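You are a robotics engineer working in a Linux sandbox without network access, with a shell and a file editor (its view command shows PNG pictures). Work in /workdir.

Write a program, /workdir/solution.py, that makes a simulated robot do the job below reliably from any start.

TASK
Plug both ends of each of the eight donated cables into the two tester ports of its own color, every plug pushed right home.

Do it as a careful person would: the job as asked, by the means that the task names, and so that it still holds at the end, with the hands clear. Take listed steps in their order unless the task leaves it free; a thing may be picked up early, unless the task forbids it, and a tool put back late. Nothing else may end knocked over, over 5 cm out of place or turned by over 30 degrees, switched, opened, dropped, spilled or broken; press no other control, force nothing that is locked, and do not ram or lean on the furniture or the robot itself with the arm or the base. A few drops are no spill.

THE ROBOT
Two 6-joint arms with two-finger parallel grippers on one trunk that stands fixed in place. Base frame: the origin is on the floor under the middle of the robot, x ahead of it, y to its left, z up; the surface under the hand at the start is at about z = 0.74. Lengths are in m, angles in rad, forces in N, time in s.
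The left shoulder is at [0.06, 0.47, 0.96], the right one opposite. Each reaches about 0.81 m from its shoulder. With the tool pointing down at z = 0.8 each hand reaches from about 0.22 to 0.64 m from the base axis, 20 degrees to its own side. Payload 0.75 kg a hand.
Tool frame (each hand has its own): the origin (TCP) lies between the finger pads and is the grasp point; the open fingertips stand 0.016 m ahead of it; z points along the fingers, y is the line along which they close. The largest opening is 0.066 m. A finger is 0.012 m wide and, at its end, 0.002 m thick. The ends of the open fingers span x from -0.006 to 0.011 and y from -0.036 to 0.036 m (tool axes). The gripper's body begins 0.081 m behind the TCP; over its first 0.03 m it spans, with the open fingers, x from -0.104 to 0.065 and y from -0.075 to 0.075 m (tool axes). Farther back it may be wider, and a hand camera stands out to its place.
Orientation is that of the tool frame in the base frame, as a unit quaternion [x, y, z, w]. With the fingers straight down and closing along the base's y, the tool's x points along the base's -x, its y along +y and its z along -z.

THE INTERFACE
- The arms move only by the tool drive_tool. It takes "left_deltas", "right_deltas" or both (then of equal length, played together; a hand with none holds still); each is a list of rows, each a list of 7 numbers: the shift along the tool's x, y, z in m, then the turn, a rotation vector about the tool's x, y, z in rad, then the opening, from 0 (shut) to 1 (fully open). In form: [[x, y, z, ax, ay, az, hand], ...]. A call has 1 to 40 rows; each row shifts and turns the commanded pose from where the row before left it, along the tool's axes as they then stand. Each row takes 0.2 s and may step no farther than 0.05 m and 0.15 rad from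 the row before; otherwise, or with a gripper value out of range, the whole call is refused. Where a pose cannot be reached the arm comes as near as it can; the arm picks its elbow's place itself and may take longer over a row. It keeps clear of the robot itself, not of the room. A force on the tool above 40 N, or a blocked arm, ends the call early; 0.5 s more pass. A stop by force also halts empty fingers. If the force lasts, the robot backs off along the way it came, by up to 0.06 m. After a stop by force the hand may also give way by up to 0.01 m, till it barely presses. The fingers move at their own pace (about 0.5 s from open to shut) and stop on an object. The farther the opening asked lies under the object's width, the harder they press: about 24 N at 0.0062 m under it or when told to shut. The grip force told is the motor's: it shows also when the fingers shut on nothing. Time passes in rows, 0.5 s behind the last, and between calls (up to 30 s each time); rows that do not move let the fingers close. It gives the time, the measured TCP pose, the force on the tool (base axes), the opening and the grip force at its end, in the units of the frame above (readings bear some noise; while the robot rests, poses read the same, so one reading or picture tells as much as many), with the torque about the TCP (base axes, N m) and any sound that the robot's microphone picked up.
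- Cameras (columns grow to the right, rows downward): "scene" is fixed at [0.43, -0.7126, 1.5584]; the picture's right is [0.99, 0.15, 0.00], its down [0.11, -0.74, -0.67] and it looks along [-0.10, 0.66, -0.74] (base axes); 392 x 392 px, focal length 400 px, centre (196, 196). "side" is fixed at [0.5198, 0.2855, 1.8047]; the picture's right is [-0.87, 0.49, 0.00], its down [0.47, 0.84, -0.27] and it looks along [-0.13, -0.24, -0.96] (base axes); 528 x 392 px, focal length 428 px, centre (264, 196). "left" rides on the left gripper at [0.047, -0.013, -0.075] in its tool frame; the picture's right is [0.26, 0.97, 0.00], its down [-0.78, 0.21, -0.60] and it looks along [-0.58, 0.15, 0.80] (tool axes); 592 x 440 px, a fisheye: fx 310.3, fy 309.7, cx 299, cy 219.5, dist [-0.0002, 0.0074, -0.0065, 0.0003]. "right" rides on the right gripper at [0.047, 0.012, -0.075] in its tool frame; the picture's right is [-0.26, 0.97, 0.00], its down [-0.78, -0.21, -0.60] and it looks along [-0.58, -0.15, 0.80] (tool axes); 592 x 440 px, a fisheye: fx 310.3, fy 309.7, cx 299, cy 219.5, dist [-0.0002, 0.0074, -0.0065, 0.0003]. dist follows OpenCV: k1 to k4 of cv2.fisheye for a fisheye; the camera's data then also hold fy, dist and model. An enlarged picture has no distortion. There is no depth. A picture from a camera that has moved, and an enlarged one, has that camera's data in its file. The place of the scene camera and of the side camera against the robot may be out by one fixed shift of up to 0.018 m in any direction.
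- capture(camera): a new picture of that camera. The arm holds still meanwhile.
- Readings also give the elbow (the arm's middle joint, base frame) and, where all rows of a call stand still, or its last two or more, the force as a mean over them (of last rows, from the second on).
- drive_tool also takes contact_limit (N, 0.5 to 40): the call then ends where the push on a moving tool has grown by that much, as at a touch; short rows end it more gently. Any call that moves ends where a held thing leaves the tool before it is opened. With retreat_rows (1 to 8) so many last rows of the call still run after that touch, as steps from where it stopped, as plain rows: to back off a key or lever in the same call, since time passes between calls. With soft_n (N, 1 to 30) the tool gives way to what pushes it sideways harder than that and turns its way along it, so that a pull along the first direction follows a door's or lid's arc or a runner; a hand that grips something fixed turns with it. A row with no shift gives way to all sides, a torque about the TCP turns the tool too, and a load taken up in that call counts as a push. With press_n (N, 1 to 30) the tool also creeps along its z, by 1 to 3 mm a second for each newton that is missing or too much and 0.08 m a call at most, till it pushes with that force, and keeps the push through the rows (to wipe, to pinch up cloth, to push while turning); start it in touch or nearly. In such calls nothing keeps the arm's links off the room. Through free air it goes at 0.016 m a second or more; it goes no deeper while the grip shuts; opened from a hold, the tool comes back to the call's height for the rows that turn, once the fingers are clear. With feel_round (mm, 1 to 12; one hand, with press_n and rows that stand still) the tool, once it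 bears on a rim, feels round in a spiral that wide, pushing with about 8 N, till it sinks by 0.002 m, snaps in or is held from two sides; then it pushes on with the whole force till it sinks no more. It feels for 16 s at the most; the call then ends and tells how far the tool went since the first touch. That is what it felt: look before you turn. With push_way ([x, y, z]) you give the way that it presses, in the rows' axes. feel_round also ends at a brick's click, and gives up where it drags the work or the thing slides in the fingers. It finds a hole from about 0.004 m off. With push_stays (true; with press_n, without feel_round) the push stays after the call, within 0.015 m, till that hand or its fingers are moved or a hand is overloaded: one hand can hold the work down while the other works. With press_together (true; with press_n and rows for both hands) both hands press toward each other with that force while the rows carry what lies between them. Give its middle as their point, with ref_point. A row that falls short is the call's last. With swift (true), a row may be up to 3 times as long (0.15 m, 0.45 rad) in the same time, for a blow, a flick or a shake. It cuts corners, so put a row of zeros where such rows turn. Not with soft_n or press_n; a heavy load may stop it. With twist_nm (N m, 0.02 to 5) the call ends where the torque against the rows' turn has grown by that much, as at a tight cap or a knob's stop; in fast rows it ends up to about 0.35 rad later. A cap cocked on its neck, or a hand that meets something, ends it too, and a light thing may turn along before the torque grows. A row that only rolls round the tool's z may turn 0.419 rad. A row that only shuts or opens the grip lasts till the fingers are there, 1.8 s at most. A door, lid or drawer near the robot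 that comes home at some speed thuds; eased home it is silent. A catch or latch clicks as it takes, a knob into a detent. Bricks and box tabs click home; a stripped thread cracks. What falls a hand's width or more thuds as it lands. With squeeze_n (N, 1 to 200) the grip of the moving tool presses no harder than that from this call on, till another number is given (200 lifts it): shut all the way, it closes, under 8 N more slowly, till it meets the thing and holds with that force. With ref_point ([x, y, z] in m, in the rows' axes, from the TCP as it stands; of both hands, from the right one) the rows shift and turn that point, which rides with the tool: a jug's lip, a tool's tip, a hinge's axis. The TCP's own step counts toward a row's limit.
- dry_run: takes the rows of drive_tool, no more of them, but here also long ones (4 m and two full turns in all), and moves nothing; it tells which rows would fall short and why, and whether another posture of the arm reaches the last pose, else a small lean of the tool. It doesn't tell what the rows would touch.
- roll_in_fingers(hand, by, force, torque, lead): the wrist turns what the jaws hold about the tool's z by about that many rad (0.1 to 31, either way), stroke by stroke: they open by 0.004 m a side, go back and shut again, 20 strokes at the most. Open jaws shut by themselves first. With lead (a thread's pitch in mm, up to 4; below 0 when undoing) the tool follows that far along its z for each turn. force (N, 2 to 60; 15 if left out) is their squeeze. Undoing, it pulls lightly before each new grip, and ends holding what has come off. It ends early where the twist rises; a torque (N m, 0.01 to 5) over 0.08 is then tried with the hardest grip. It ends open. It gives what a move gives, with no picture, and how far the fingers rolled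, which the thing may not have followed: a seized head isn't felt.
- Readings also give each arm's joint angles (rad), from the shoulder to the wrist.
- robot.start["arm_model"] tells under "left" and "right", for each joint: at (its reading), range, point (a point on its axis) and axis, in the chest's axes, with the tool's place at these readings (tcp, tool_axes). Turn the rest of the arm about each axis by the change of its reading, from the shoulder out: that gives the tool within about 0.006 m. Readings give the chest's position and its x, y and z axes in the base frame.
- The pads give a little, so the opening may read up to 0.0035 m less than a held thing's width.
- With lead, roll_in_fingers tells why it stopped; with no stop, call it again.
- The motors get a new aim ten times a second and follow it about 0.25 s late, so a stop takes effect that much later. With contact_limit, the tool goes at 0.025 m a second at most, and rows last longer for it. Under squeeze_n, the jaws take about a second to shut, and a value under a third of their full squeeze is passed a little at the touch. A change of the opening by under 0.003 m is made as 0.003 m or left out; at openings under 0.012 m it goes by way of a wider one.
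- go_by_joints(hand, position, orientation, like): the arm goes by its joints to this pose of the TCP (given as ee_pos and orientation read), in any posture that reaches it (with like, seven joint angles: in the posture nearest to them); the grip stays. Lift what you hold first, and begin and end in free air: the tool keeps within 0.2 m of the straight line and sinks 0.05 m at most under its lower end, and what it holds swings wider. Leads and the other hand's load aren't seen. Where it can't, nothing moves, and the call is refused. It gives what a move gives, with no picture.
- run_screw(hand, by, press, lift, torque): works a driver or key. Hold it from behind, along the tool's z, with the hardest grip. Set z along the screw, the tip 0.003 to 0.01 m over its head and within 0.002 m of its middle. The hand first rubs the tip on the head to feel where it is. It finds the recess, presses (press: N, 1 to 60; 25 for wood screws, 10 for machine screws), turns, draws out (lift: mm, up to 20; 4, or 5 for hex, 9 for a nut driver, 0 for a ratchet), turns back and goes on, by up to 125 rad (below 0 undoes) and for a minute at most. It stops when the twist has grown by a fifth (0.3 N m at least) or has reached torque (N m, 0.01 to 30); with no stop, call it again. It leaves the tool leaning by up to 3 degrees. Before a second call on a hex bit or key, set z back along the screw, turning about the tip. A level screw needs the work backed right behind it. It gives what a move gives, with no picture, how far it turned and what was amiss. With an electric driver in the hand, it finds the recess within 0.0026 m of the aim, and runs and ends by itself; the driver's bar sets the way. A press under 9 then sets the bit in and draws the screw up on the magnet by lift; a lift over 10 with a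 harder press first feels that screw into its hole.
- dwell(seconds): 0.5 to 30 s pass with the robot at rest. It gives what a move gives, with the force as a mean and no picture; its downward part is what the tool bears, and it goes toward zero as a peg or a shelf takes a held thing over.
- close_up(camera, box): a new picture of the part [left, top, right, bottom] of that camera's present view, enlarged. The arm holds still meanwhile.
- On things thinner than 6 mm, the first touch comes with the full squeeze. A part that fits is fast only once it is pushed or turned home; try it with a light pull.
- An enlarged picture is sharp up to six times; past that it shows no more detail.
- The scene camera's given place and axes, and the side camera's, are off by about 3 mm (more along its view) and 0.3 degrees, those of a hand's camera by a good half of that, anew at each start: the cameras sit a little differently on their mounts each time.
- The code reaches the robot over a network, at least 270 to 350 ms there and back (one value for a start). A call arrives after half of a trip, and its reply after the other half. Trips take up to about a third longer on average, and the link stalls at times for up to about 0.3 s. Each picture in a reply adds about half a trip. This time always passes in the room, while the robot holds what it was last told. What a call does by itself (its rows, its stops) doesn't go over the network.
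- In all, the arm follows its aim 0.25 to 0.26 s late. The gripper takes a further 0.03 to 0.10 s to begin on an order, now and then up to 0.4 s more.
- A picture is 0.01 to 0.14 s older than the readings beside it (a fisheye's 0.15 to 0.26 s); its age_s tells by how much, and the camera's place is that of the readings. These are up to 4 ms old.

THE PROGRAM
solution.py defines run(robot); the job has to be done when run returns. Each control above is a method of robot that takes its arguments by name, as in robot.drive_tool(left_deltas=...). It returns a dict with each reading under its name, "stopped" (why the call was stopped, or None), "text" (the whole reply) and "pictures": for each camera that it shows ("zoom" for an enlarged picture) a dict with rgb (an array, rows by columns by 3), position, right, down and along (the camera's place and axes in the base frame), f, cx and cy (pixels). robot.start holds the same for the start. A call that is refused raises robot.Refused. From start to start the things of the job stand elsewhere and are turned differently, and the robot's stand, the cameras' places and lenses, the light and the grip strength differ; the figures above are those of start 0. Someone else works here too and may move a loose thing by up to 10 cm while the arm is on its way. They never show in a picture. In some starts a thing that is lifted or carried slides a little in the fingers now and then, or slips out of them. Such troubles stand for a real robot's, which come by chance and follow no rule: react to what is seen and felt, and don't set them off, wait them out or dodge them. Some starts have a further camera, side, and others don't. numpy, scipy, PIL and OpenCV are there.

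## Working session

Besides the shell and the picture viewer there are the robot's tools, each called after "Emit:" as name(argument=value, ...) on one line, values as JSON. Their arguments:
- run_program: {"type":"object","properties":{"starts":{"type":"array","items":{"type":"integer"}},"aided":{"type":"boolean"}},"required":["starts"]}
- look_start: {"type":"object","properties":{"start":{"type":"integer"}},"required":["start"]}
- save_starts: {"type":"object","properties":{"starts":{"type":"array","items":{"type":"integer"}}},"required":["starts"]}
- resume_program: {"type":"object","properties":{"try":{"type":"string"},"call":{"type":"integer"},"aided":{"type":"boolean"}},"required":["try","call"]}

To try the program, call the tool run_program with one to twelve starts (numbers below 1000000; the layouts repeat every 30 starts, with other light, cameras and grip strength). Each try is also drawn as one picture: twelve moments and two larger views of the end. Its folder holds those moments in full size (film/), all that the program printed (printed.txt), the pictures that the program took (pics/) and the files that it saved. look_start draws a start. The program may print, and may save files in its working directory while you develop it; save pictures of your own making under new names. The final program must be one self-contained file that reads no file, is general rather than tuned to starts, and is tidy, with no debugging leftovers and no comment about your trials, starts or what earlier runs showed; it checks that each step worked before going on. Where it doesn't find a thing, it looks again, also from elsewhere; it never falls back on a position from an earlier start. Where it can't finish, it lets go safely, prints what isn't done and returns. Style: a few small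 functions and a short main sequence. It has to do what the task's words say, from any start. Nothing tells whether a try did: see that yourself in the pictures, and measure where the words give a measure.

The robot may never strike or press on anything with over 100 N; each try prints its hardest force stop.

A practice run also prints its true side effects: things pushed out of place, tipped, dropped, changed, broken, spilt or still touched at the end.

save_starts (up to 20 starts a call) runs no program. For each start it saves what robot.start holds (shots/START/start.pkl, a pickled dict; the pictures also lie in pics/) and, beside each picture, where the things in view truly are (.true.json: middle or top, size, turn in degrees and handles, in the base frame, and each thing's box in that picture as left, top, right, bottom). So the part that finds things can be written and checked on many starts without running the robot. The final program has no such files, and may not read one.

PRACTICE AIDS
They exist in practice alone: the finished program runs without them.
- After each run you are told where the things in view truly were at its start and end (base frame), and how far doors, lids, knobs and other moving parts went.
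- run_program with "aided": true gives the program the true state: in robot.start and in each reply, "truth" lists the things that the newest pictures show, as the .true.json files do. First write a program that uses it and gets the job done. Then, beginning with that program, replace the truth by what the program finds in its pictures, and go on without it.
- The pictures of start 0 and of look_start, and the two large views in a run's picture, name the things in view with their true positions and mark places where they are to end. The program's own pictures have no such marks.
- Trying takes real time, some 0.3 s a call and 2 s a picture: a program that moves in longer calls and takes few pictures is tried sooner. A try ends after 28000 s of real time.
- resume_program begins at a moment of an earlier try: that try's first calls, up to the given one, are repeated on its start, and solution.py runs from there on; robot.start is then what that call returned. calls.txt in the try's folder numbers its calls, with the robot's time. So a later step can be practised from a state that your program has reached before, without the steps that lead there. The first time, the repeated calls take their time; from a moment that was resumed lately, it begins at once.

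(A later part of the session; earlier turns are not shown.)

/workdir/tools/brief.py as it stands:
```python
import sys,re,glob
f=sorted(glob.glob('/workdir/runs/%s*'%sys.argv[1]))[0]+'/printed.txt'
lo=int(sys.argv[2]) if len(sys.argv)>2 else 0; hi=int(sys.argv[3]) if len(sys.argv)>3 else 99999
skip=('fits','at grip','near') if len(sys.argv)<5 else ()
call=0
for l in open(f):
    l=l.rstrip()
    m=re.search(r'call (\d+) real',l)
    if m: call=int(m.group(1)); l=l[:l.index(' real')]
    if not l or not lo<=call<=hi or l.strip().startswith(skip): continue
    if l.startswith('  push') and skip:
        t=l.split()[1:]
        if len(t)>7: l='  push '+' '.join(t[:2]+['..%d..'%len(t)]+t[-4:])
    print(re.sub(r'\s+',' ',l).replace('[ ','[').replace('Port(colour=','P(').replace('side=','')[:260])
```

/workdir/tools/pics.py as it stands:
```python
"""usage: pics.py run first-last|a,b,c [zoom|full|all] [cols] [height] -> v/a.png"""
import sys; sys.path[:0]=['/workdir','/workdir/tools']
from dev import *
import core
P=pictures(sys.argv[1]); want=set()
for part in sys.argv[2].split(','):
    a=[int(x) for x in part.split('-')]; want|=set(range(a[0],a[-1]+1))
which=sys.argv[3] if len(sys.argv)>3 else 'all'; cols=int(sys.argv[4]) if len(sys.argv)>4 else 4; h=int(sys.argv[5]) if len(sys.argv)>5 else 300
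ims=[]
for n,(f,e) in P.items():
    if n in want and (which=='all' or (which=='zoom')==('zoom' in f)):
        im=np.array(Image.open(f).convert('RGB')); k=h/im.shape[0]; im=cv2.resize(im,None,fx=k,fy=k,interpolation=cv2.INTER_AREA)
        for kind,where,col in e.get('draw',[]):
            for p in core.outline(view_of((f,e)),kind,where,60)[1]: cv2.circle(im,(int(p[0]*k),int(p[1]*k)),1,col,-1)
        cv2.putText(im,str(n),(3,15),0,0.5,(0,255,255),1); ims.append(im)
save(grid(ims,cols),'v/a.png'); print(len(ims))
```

View /workdir/v/a.png

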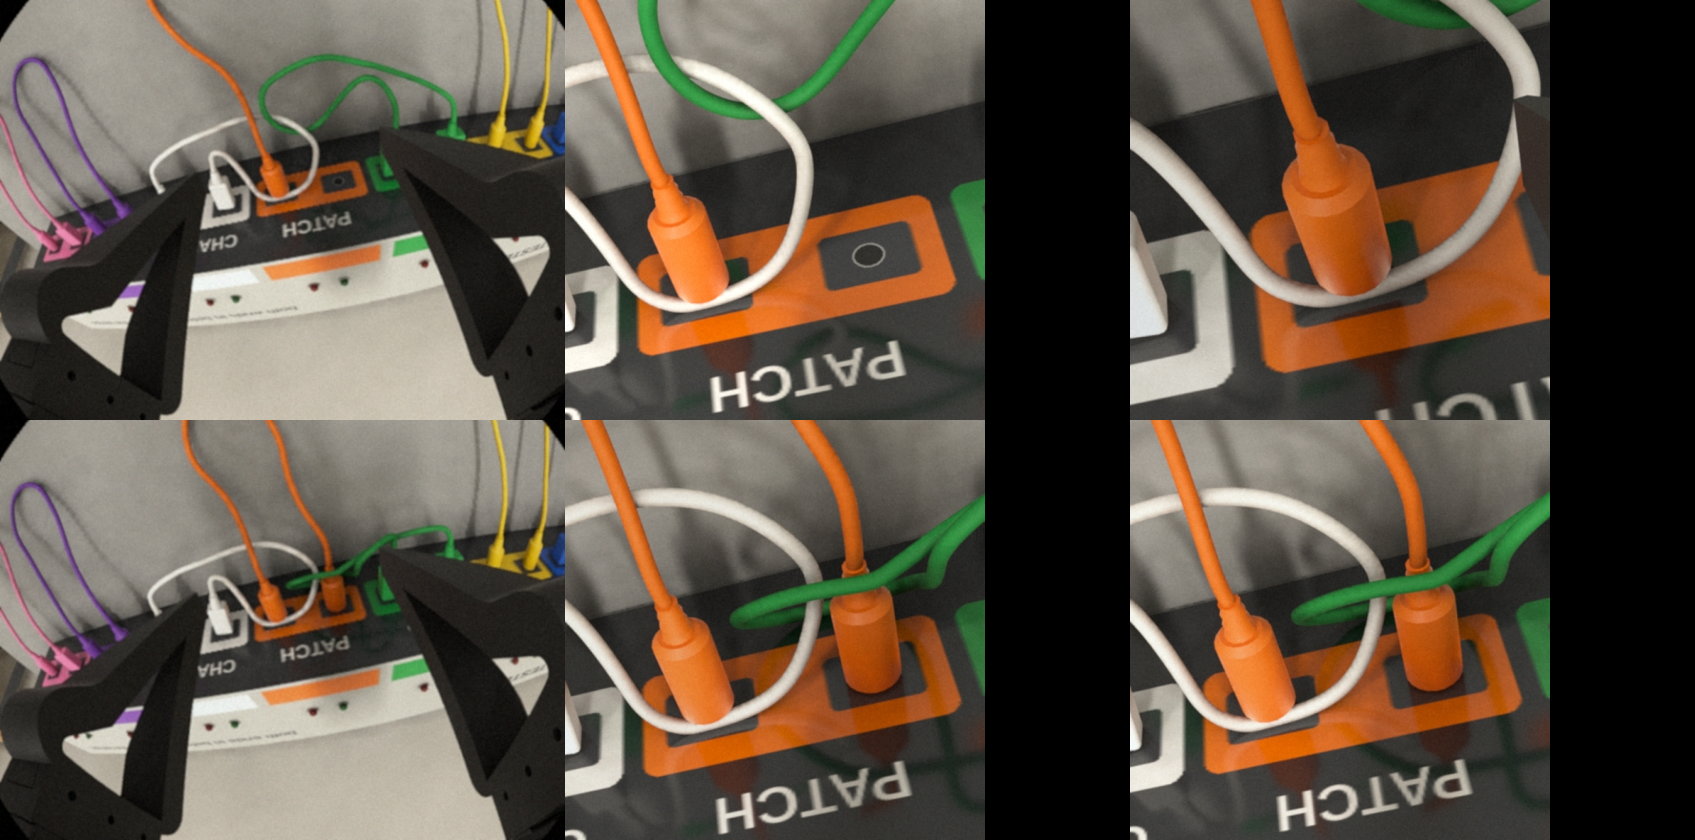

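```bash
cd /workdir && python3 tools/brief.py 027_start36 590 863 | cut -c1-250; python3 tools/pics.py 027_start36 800-840 full 3 400
```

```text
purple t=946 call 590
 port 1 [-0.5 -0. 0.2 -0. 0. 0.2] share 0.28
 port -1 [-0.6 0.1 0.2 -0. 0. -0.2] share 0.28
white t=948 call 593
 survey 2 gre(-46 -108 0) gre(-49 -63 0) ora(-103 29 0) whi(-107 -164 -7) whi(-112 -121 -7)
 wait for green
green t=955 call 597
 survey 2 gre(-52 -64 0) gre(-45 -109 0) ora(-95 73 0) ora(-104 28 0) whi(-111 -124 -7)
 clear orange
 inspect large jack [-99.1 74.1 7.4 -0. -0. -4. ] share 0.93
 to [-215. 70. 0.] left tilt 14 skew 0
 width 13.4 of 14.7 along -2.0 gaps [12. 12.]
green t=990 call 613
 survey 2 gre(-52 -62 0) gre(-46 -109 0) ora(-206 71 7) ora(-185 33 15) whi(-111 -124 -7)
 clear orange
 inspect large jack [-188.7 32.9 7.4 0. -0. 12.8] share 0.93
 to [-215. 30. 0.] right tilt 14 skew 0
 width 13.4 of 14.7 along -2.0 gaps [12. 12.]
green t=1024 call 630
 survey 2 gre(-49 -65 0) gre(-45 -109 0) ora(-211 29 0) ora(-206 70 7) whi(-111 -124 -7)
 inspect video [-54.9 -63.3 5.9 -0. -0. 0.9] share 0.96
 insert P(3, 1) right effort 37 tilt 45 roll 0
 width 19.7 of 21.0 along -2.0 gaps [12. 12.]
 measure [0.6 0.6 0.9 -0. -0.4 -0. ] share 0.57
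 measure [0. 0.3 -0.5 -0.1 -0.3 0. ] share 0.55
 push 0.4,0.4,0.2@0/9 1.2,0.9,0.5@0/14 ..15.. 5.4,1.0,0.3@15/24 8.4,0.5,0.6@17/21 10.0,0.7,0.6@15/25 SNAP
green t=1098 call 676
 survey 2 gre(-38 -111 -37) ora(-211 29 0) ora(-206 70 7) whi(-125 -143 -52) whi(-98 -82 -52)
 missed by 9 681
 inspect video [-44.4 -108.4 5.9 -0. -0. -34.9] share 0.90
 insert P(3, -1) right effort 31 tilt 45 roll 0
 width 19.7 of 21.0 along -2.0 gaps [12. 12.]
 measure [0.1 0.5 0.2 -0. -0.3 -0. ] share 0.44
 measure [-0.1 0.7 -0.4 -0.1 -0. -0. ] share 0.55
 push 0.2,1.3,-0.1@0/6 0.6,1.7,-0.2@0/8 ..16.. 5.5,1.5,-0.1@17/17 5.7,1.5,-0.1@19/20 9.5,0.9,0.2@21/19 SNAP
green t=1174 call 722
 port 1 [0.2 -0. -0. 0. -0. 0.4] share 0.39
 port -1 [0.5 -0.3 0.2 0. 0.1 -0. ] share 0.32
white t=1176 call 725
 survey 3 ora(-210 42 15) whi(-132 -122 -59) whi(-41 -13 -22)
 inspect USB-C [-133. -123.3 0.4 -1.8 -4.7 -61.3] share 0.74
 insert P(5, -1) right effort 26 tilt 20 roll 0
 width 12.9 of 14.0 along -2.0 gaps [12. 12.]
 measure [2.4 -1. 0.6 0. -0.2 -0. ] share 0.27
 measure [-4.3 1.3 3.5 0.1 4. -0. ] share 0.26
 push -0.5,0.0,-0.3@0/8 0.6,0.3,-0.3@0/10 ..11.. 3.2,0.3,-0.5@8/16 3.6,0.2,-0.5@10/20 5.8,-0.0,-0.4@11/18 SNAP
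white t=1237 call 763
 survey 3 ora(-211 42 15) whi(-21 -21 7)
 inspect USB-C [-21.4 -19.6 9.5 -0.1 16.9 4.7] share 0.76
 insert P(5, 1) right effort 27 tilt 35 roll 0
 width 12.8 of 14.0 along -2.0 gaps [12. 12.]
 measure [1.2 0.4 0.2 0. 0. 0. ] share 0.26
 measure [0. 0.2 -0.1 0. -0.8 0. ] share 0.36
 push -0.9,0.6,0.2@0/10 -0.2,1.1,-0.1@0/11 ..13.. 2.3,0.7,-0.1@9/20 3.4,0.6,0.1@11/18 4.9,0.5,-0.0@12/20 SNAP
white t=1300 call 804
 port 1 [-1.5 0. 0.1 -0. 0. -0.3] share 0.30
 port -1 [-0.4 1.5 0.2 0. 0. -4.8] share 0.29
orange t=1302 call 807
 survey 2 ora(-205 72 7) ora(-208 44 15)
 inspect large jack [-212.5 42.9 7.4 0. -0. 13.4] share 0.93
 insert P(4, -1) right effort 29 tilt 14 roll 12
 width 13.4 of 14.7 along -2.0 gaps [12. 12.]
 measure [0.4 0.4 0.5 -0. 0. -0. ] share 0.28
 measure [-0.5 0.1 0. -0. 0.3 -0. ] share 0.31
orange t=1385 call 863
 port 1 [0. 0. 0. 0. 0. 0.] share 0.00
 port -1 [-2.7 0.3 0.3 -0. 0. -0.5] share 0.29
 askew [-1.8 0.1 -0.4 0.3 -1. 0.3] [28.2 0.3 0.3] share 0.29
 press width 5.1 tilt 25 [0.2 -0.4 0.8 0.2 0. -0. ]
6
```

View /workdir/v/a.png

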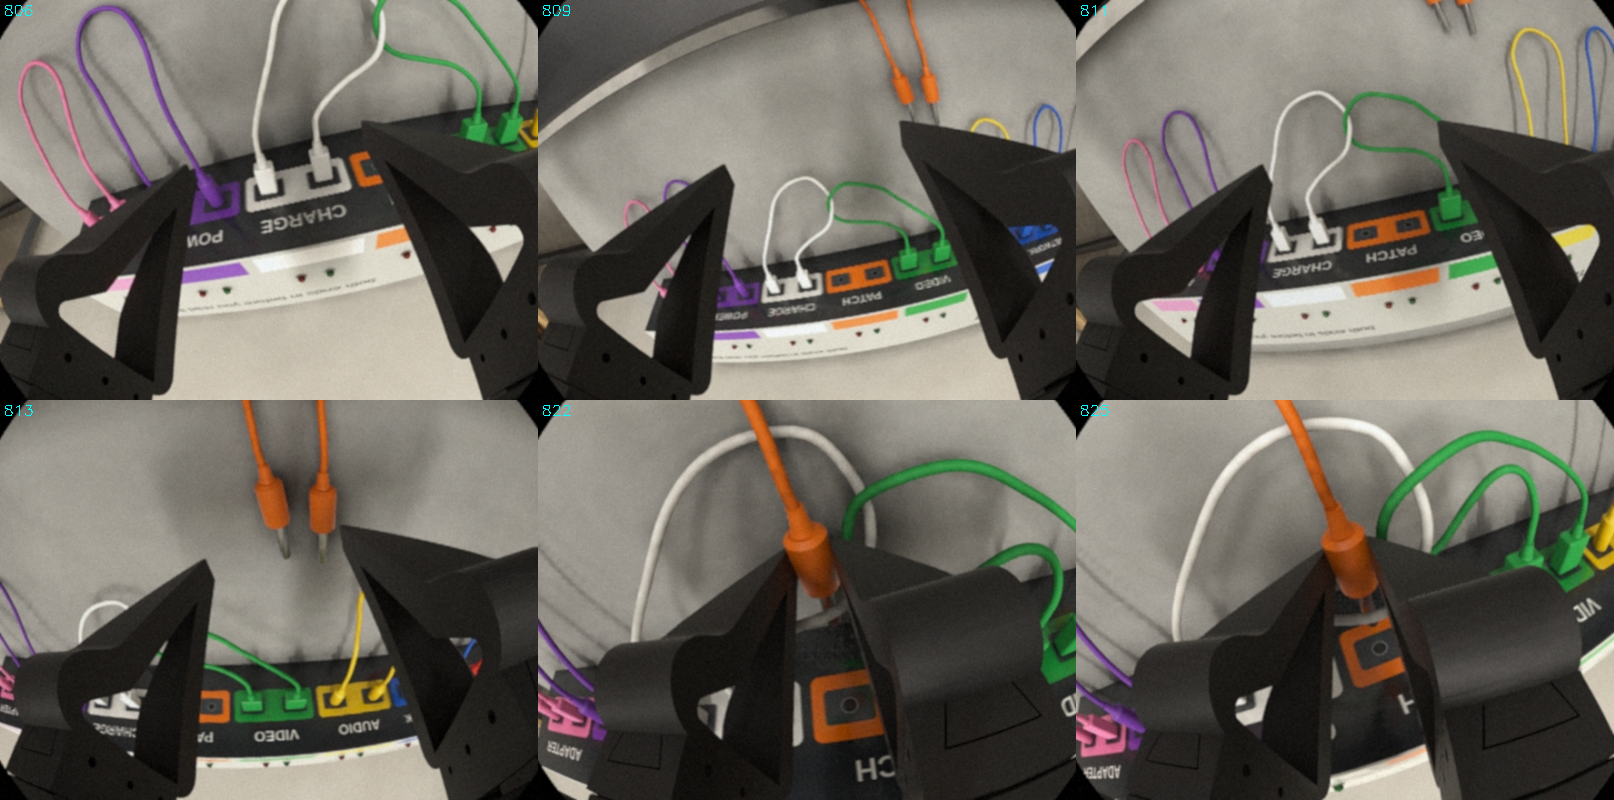

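```bash
cd /workdir && cat tools/maps.py; python3 tools/maps.py 027_start36 590-770 -260 140 4
```

```text
"""usage: maps.py run calls [y0 y1] [cols] -> v/a.png: top views of full pictures"""
import sys; sys.path[:0]=['/workdir','/workdir/tools']
from dev import *
import core
P=pictures(sys.argv[1]); want=set()
for part in sys.argv[2].split(','):
    a=[int(x) for x in part.split('-')]; want|=set(range(a[0],a[-1]+1))
y0,y1=(float(sys.argv[3]),float(sys.argv[4])) if len(sys.argv)>4 else (-450,450)
cols=int(sys.argv[5]) if len(sys.argv)>5 else 3
ims=[]; last=-9
for n,(f,e) in P.items():
    if n in want and e['kind']=='look' and abs(e['tool'][2,3]-0.19)<0.015 and e['tool'][0,3]<-0.235:
        v=view_of((f,e)); x,y=np.meshgrid(np.arange(20,-380,-1.)/1000,np.arange(y1,y0,-1.)/1000,indexing='ij')
        im=v.sample(v.project(np.dstack([x,y,0*x+0.004]))); im=(np.clip(im/np.percentile(im,99.5),0,1)*255).astype(np.uint8)
        for yy in range(int(np.ceil(y0/100))*100,int(y1),100): cv2.putText(im,str(yy),(int(y1-yy)-10,395),0,0.35,(0,255,255),1); cv2.line(im,(int(y1-yy),380),(int(y1-yy),386),(0,255,255))
        for xx in (100,200,300): cv2.line(im,(0,20+xx),(6,20+xx),(0,255,255))
        cv2.putText(im,str(n),(3,15),0,0.5,(0,255,255),1); ims.append(im)
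save(grid(ims,cols),'v/a.png'); print(len(ims))
7
```

View /workdir/v/a.png

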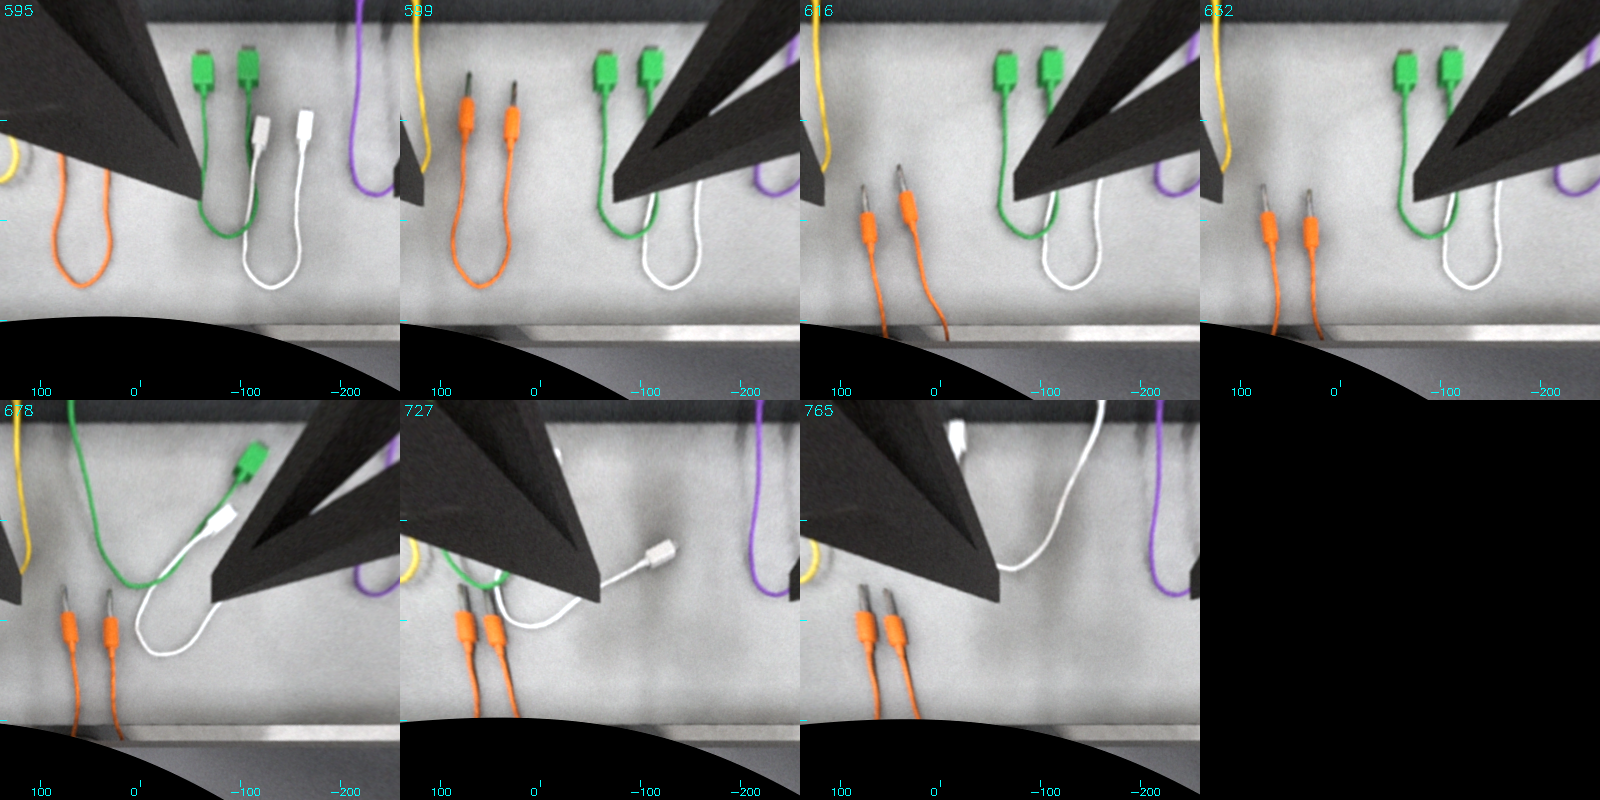

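View /workdir/v/over0.png

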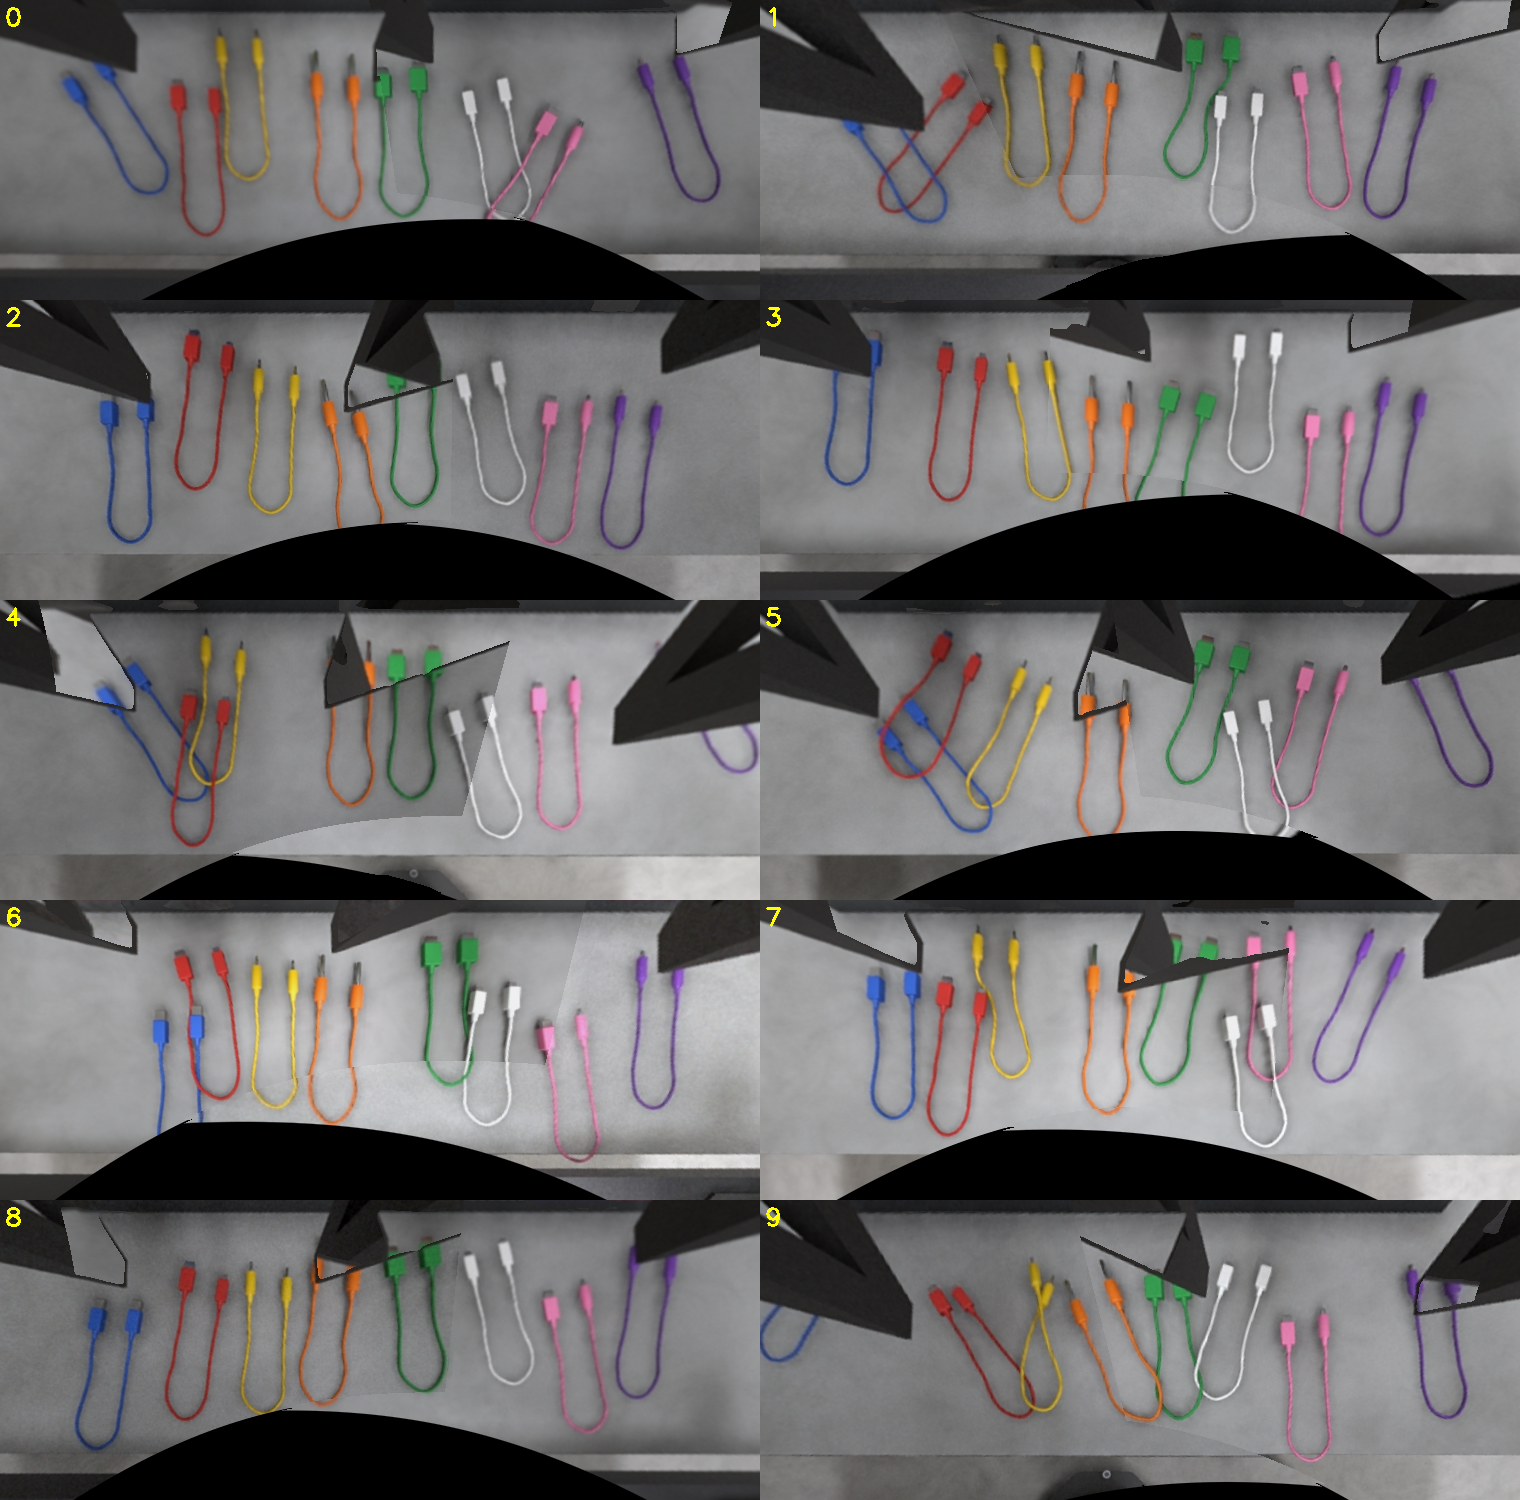

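View /workdir/v/over1.png

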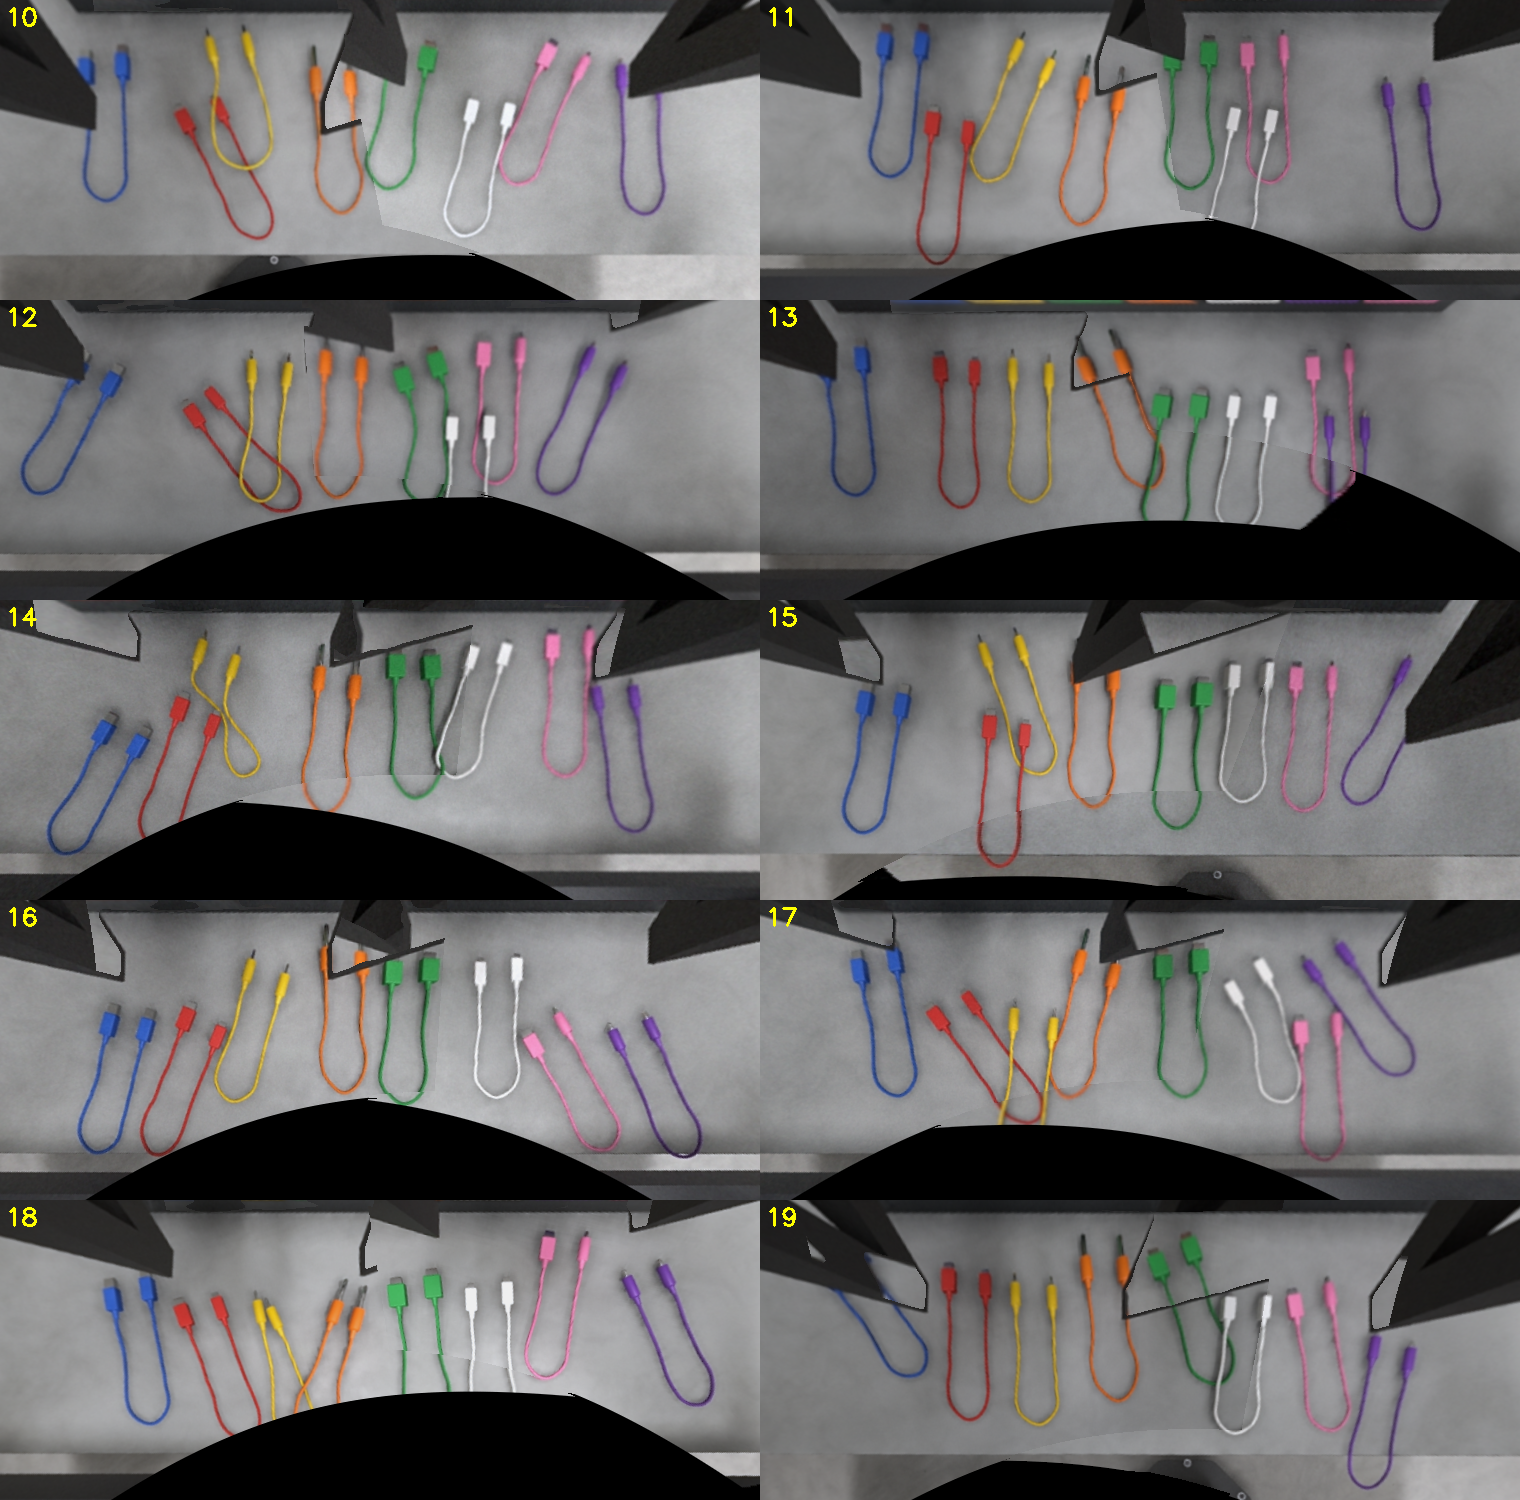

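View /workdir/v/over2.png

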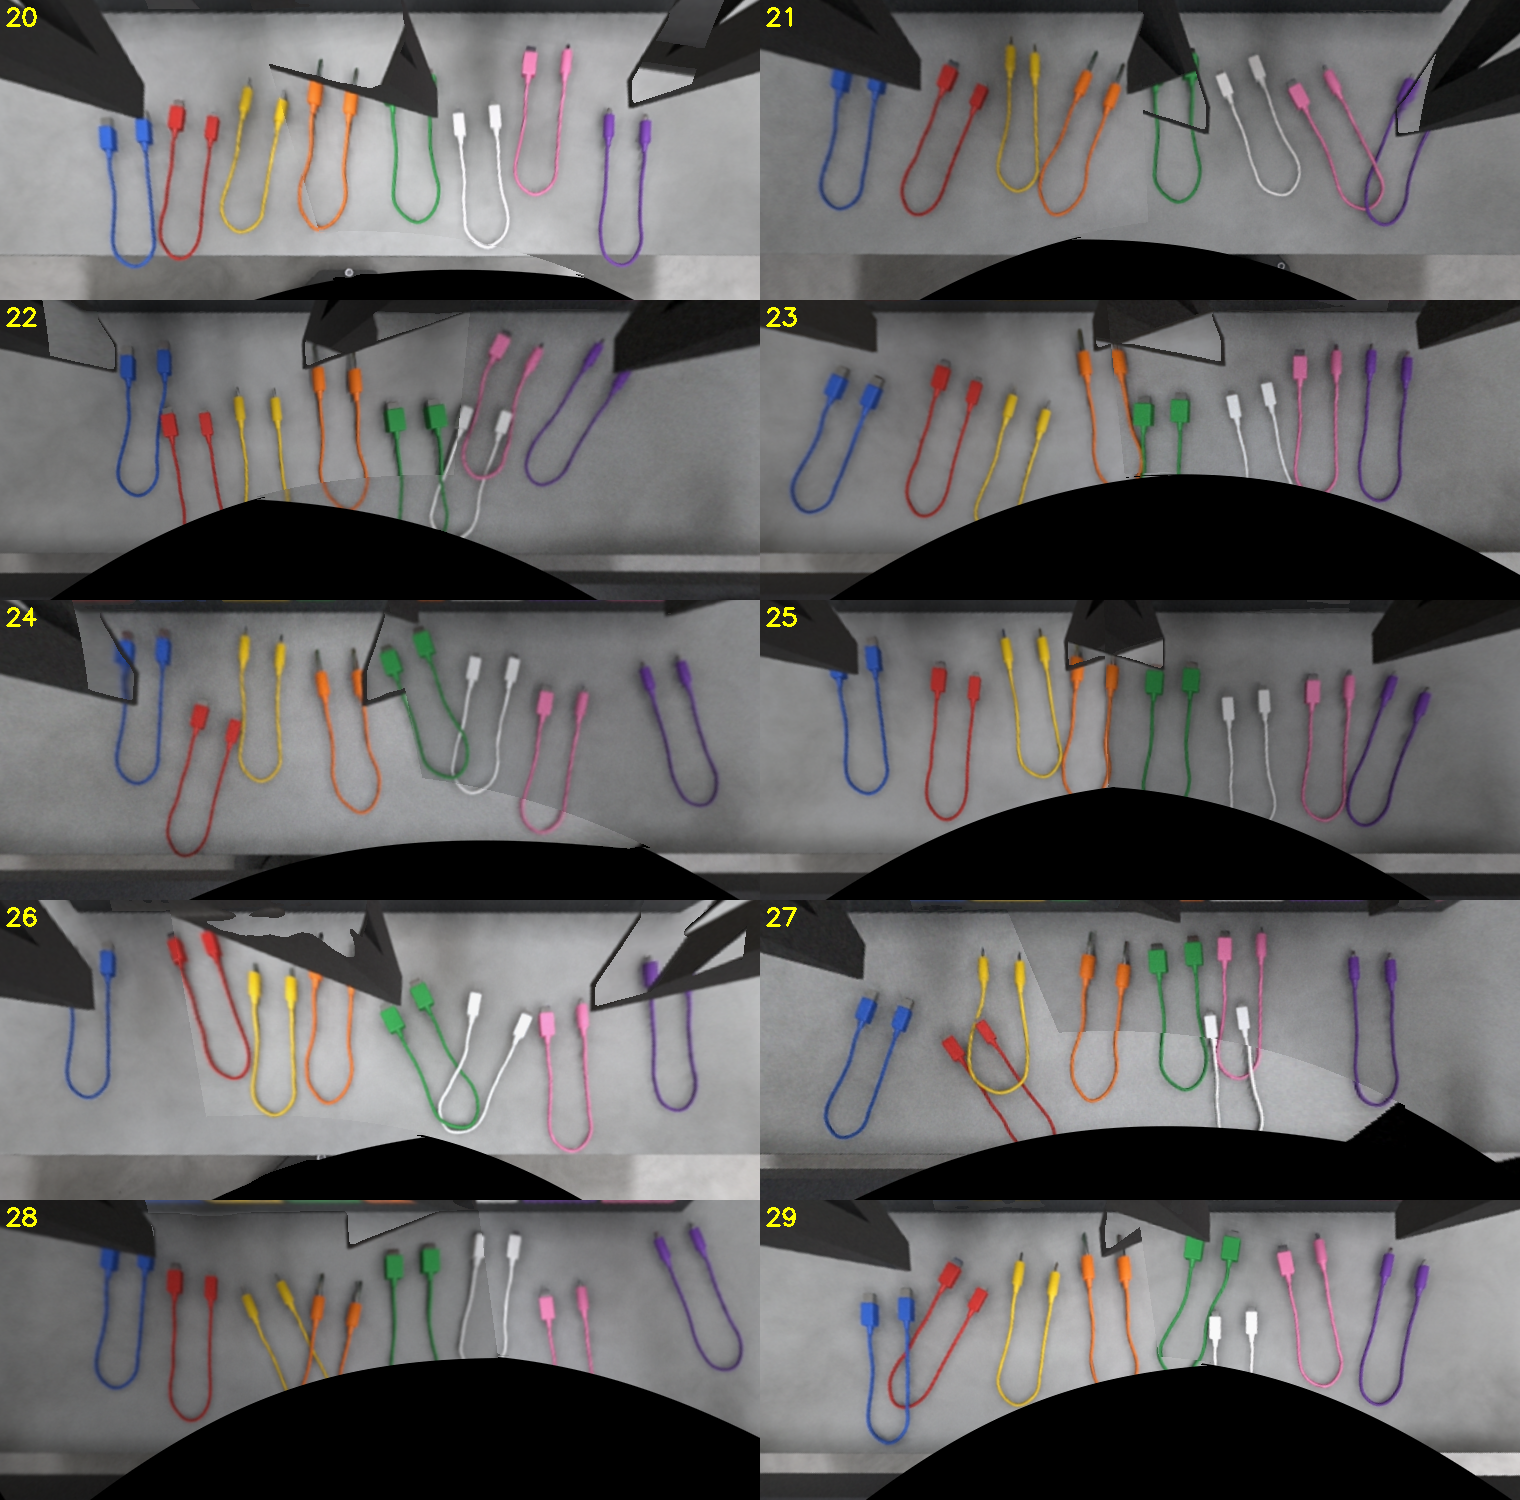

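```bash
cd /workdir && python3 tools/sum.py 027 | cut -c1-330; grep -H "wait for" runs/027*/printed.txt | sed 's/runs.027_start//; s/.printed.txt: wait for//' | tr '\n' ';'; python3 tools/maps.py 027_start40 0-520 20 420 4
```

```text
start31 real 2018 ['cpu 86'] {'clear': 7, 'moves': 12, 'insert': 16, 'snap': 16, 'spread': 2, 'wait': 1, 'press': 6} OK
      blu@163:stopped in row 18 (left hand): the
start34 real 1904 ['cpu 70'] {'clear': 5, 'moves': 9, 'insert': 20, 'snap': 16, 'wait': 1, 'spread': 3, 'press': 1} OK
      pin@409:the plug has swung in the fingers; ora@903:the arm fell short x3
start35 real 2110 ['cpu 97'] {'clear': 5, 'moves': 11, 'insert': 16, 'snap': 15, 'spread': 3, 'wait': 1} NOT DONE orange-l
      blu@136:the fingers met something; gre@639:the plug is out of reach x3; ora@916:the arm fell short; ora@937:the plug can't be found x11
start36 real 2806 ['cpu 104'] {'clear': 6, 'moves': 10, 'insert': 27, 'snap': 14, 'spread': 2, 'wait': 1, 'press': 9} NOT DONE orange-l orange-r
      pur@469:stopped in row 18 (right hand): th; ora@892:the arm fell short x12
start37 real 2286 ['cpu 88'] {'clear': 7, 'moves': 11, 'insert': 27, 'snap': 15, 'spread': 4, 'wait': 1} NOT DONE orange-l
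      blu@157:the fingers met something; ora@878:the arm fell short x12
start39 real 2326 ['cpu 117'] {'insert': 16, 'snap': 13, 'spread': 4, 'clear': 3, 'moves': 8} NOT DONE blue-l blue-r green-r
      blu@98:there is no place to lay the plug x3; blu@137:the arm fell short; yel@207:the fingers don't hold the plug by; yel@227:the arm fell short; gre@748:the fingers met something; gre@767:the plug is out of reach; gre@784:the fingers met something x2; blu@943:the plug can't be found x4; gre@1021:the plug can't be found x4;
start40 real 2011 ['cpu 94'] {'clear': 6, 'moves': 9, 'insert': 17, 'snap': 15, 'wait': 1, 'spread': 3, 'press': 1} NOT DONE orange-l
      blu@329:the arm fell short; ora@907:the arm fell short; ora@929:the plug can't be found x11
start41 real 2362 ['cpu 84'] {'clear': 6, 'moves': 10, 'insert': 20, 'snap': 16, 'spread': 4, 'press': 1, 'wait': 1} OK
      blu@142:the fingers met something x3; ora@1050:the arm fell short x4
start42 real 3276 ['cpu 122'] {'clear': 4, 'moves': 18, 'insert': 22, 'snap': 15, 'spread': 6, 'press': 15, 'wait': 1} NOT DONE white-r
      yel@363:the arm fell short; pur@534:stopped in row 18 (right hand): th; whi@559:the fingers don't hold the plug by; ora@1087:the arm fell short; whi@1337:the fingers missed the plug x2; whi@1376:the fingers met something; whi@1395:stopped in row 11 (right hand): th x2; whi@1531:the plug doesn't show in the finge; whi@1552:
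start43 real 2111 ['cpu 76'] {'clear': 5, 'moves': 8, 'insert': 24, 'snap': 16, 'spread': 2, 'press': 1} OK
      ora@858:the arm fell short x8
start44 real 2832 ['cpu 127'] {'clear': 11, 'moves': 12, 'insert': 21, 'snap': 16, 'wait': 1, 'spread': 3, 'press': 2} OK
      yel@216:the fingers don't hold the plug by; gre@814:the plug is out of reach x4; ora@875:there is no place to lay the plug x4; gre@932:the plug is out of reach; ora@1105:the arm fell short x4
start45 real 1765 ['cpu 71'] {'clear': 6, 'moves': 11, 'insert': 16, 'snap': 16, 'wait': 1, 'spread': 4, 'press': 2} OK
      blu@288:the fingers met something
Counter({'the arm fell short': 50, "the plug can't be found": 38, 'the fingers met something': 10, 'the plug is out of reach': 9, 'there is no place to lay the p': 7, 'the fingers missed the plug': 4, "the fingers don't hold the plu": 3, 'stopped in row 18 (right hand)': 2, 'stopped in row 11 (right hand)': 2, 'stopped in row 18
31 green;34 yellow;35 green;36 green;37 green;40 yellow;41 green;42 white;44 yellow;45 yellow;22
```

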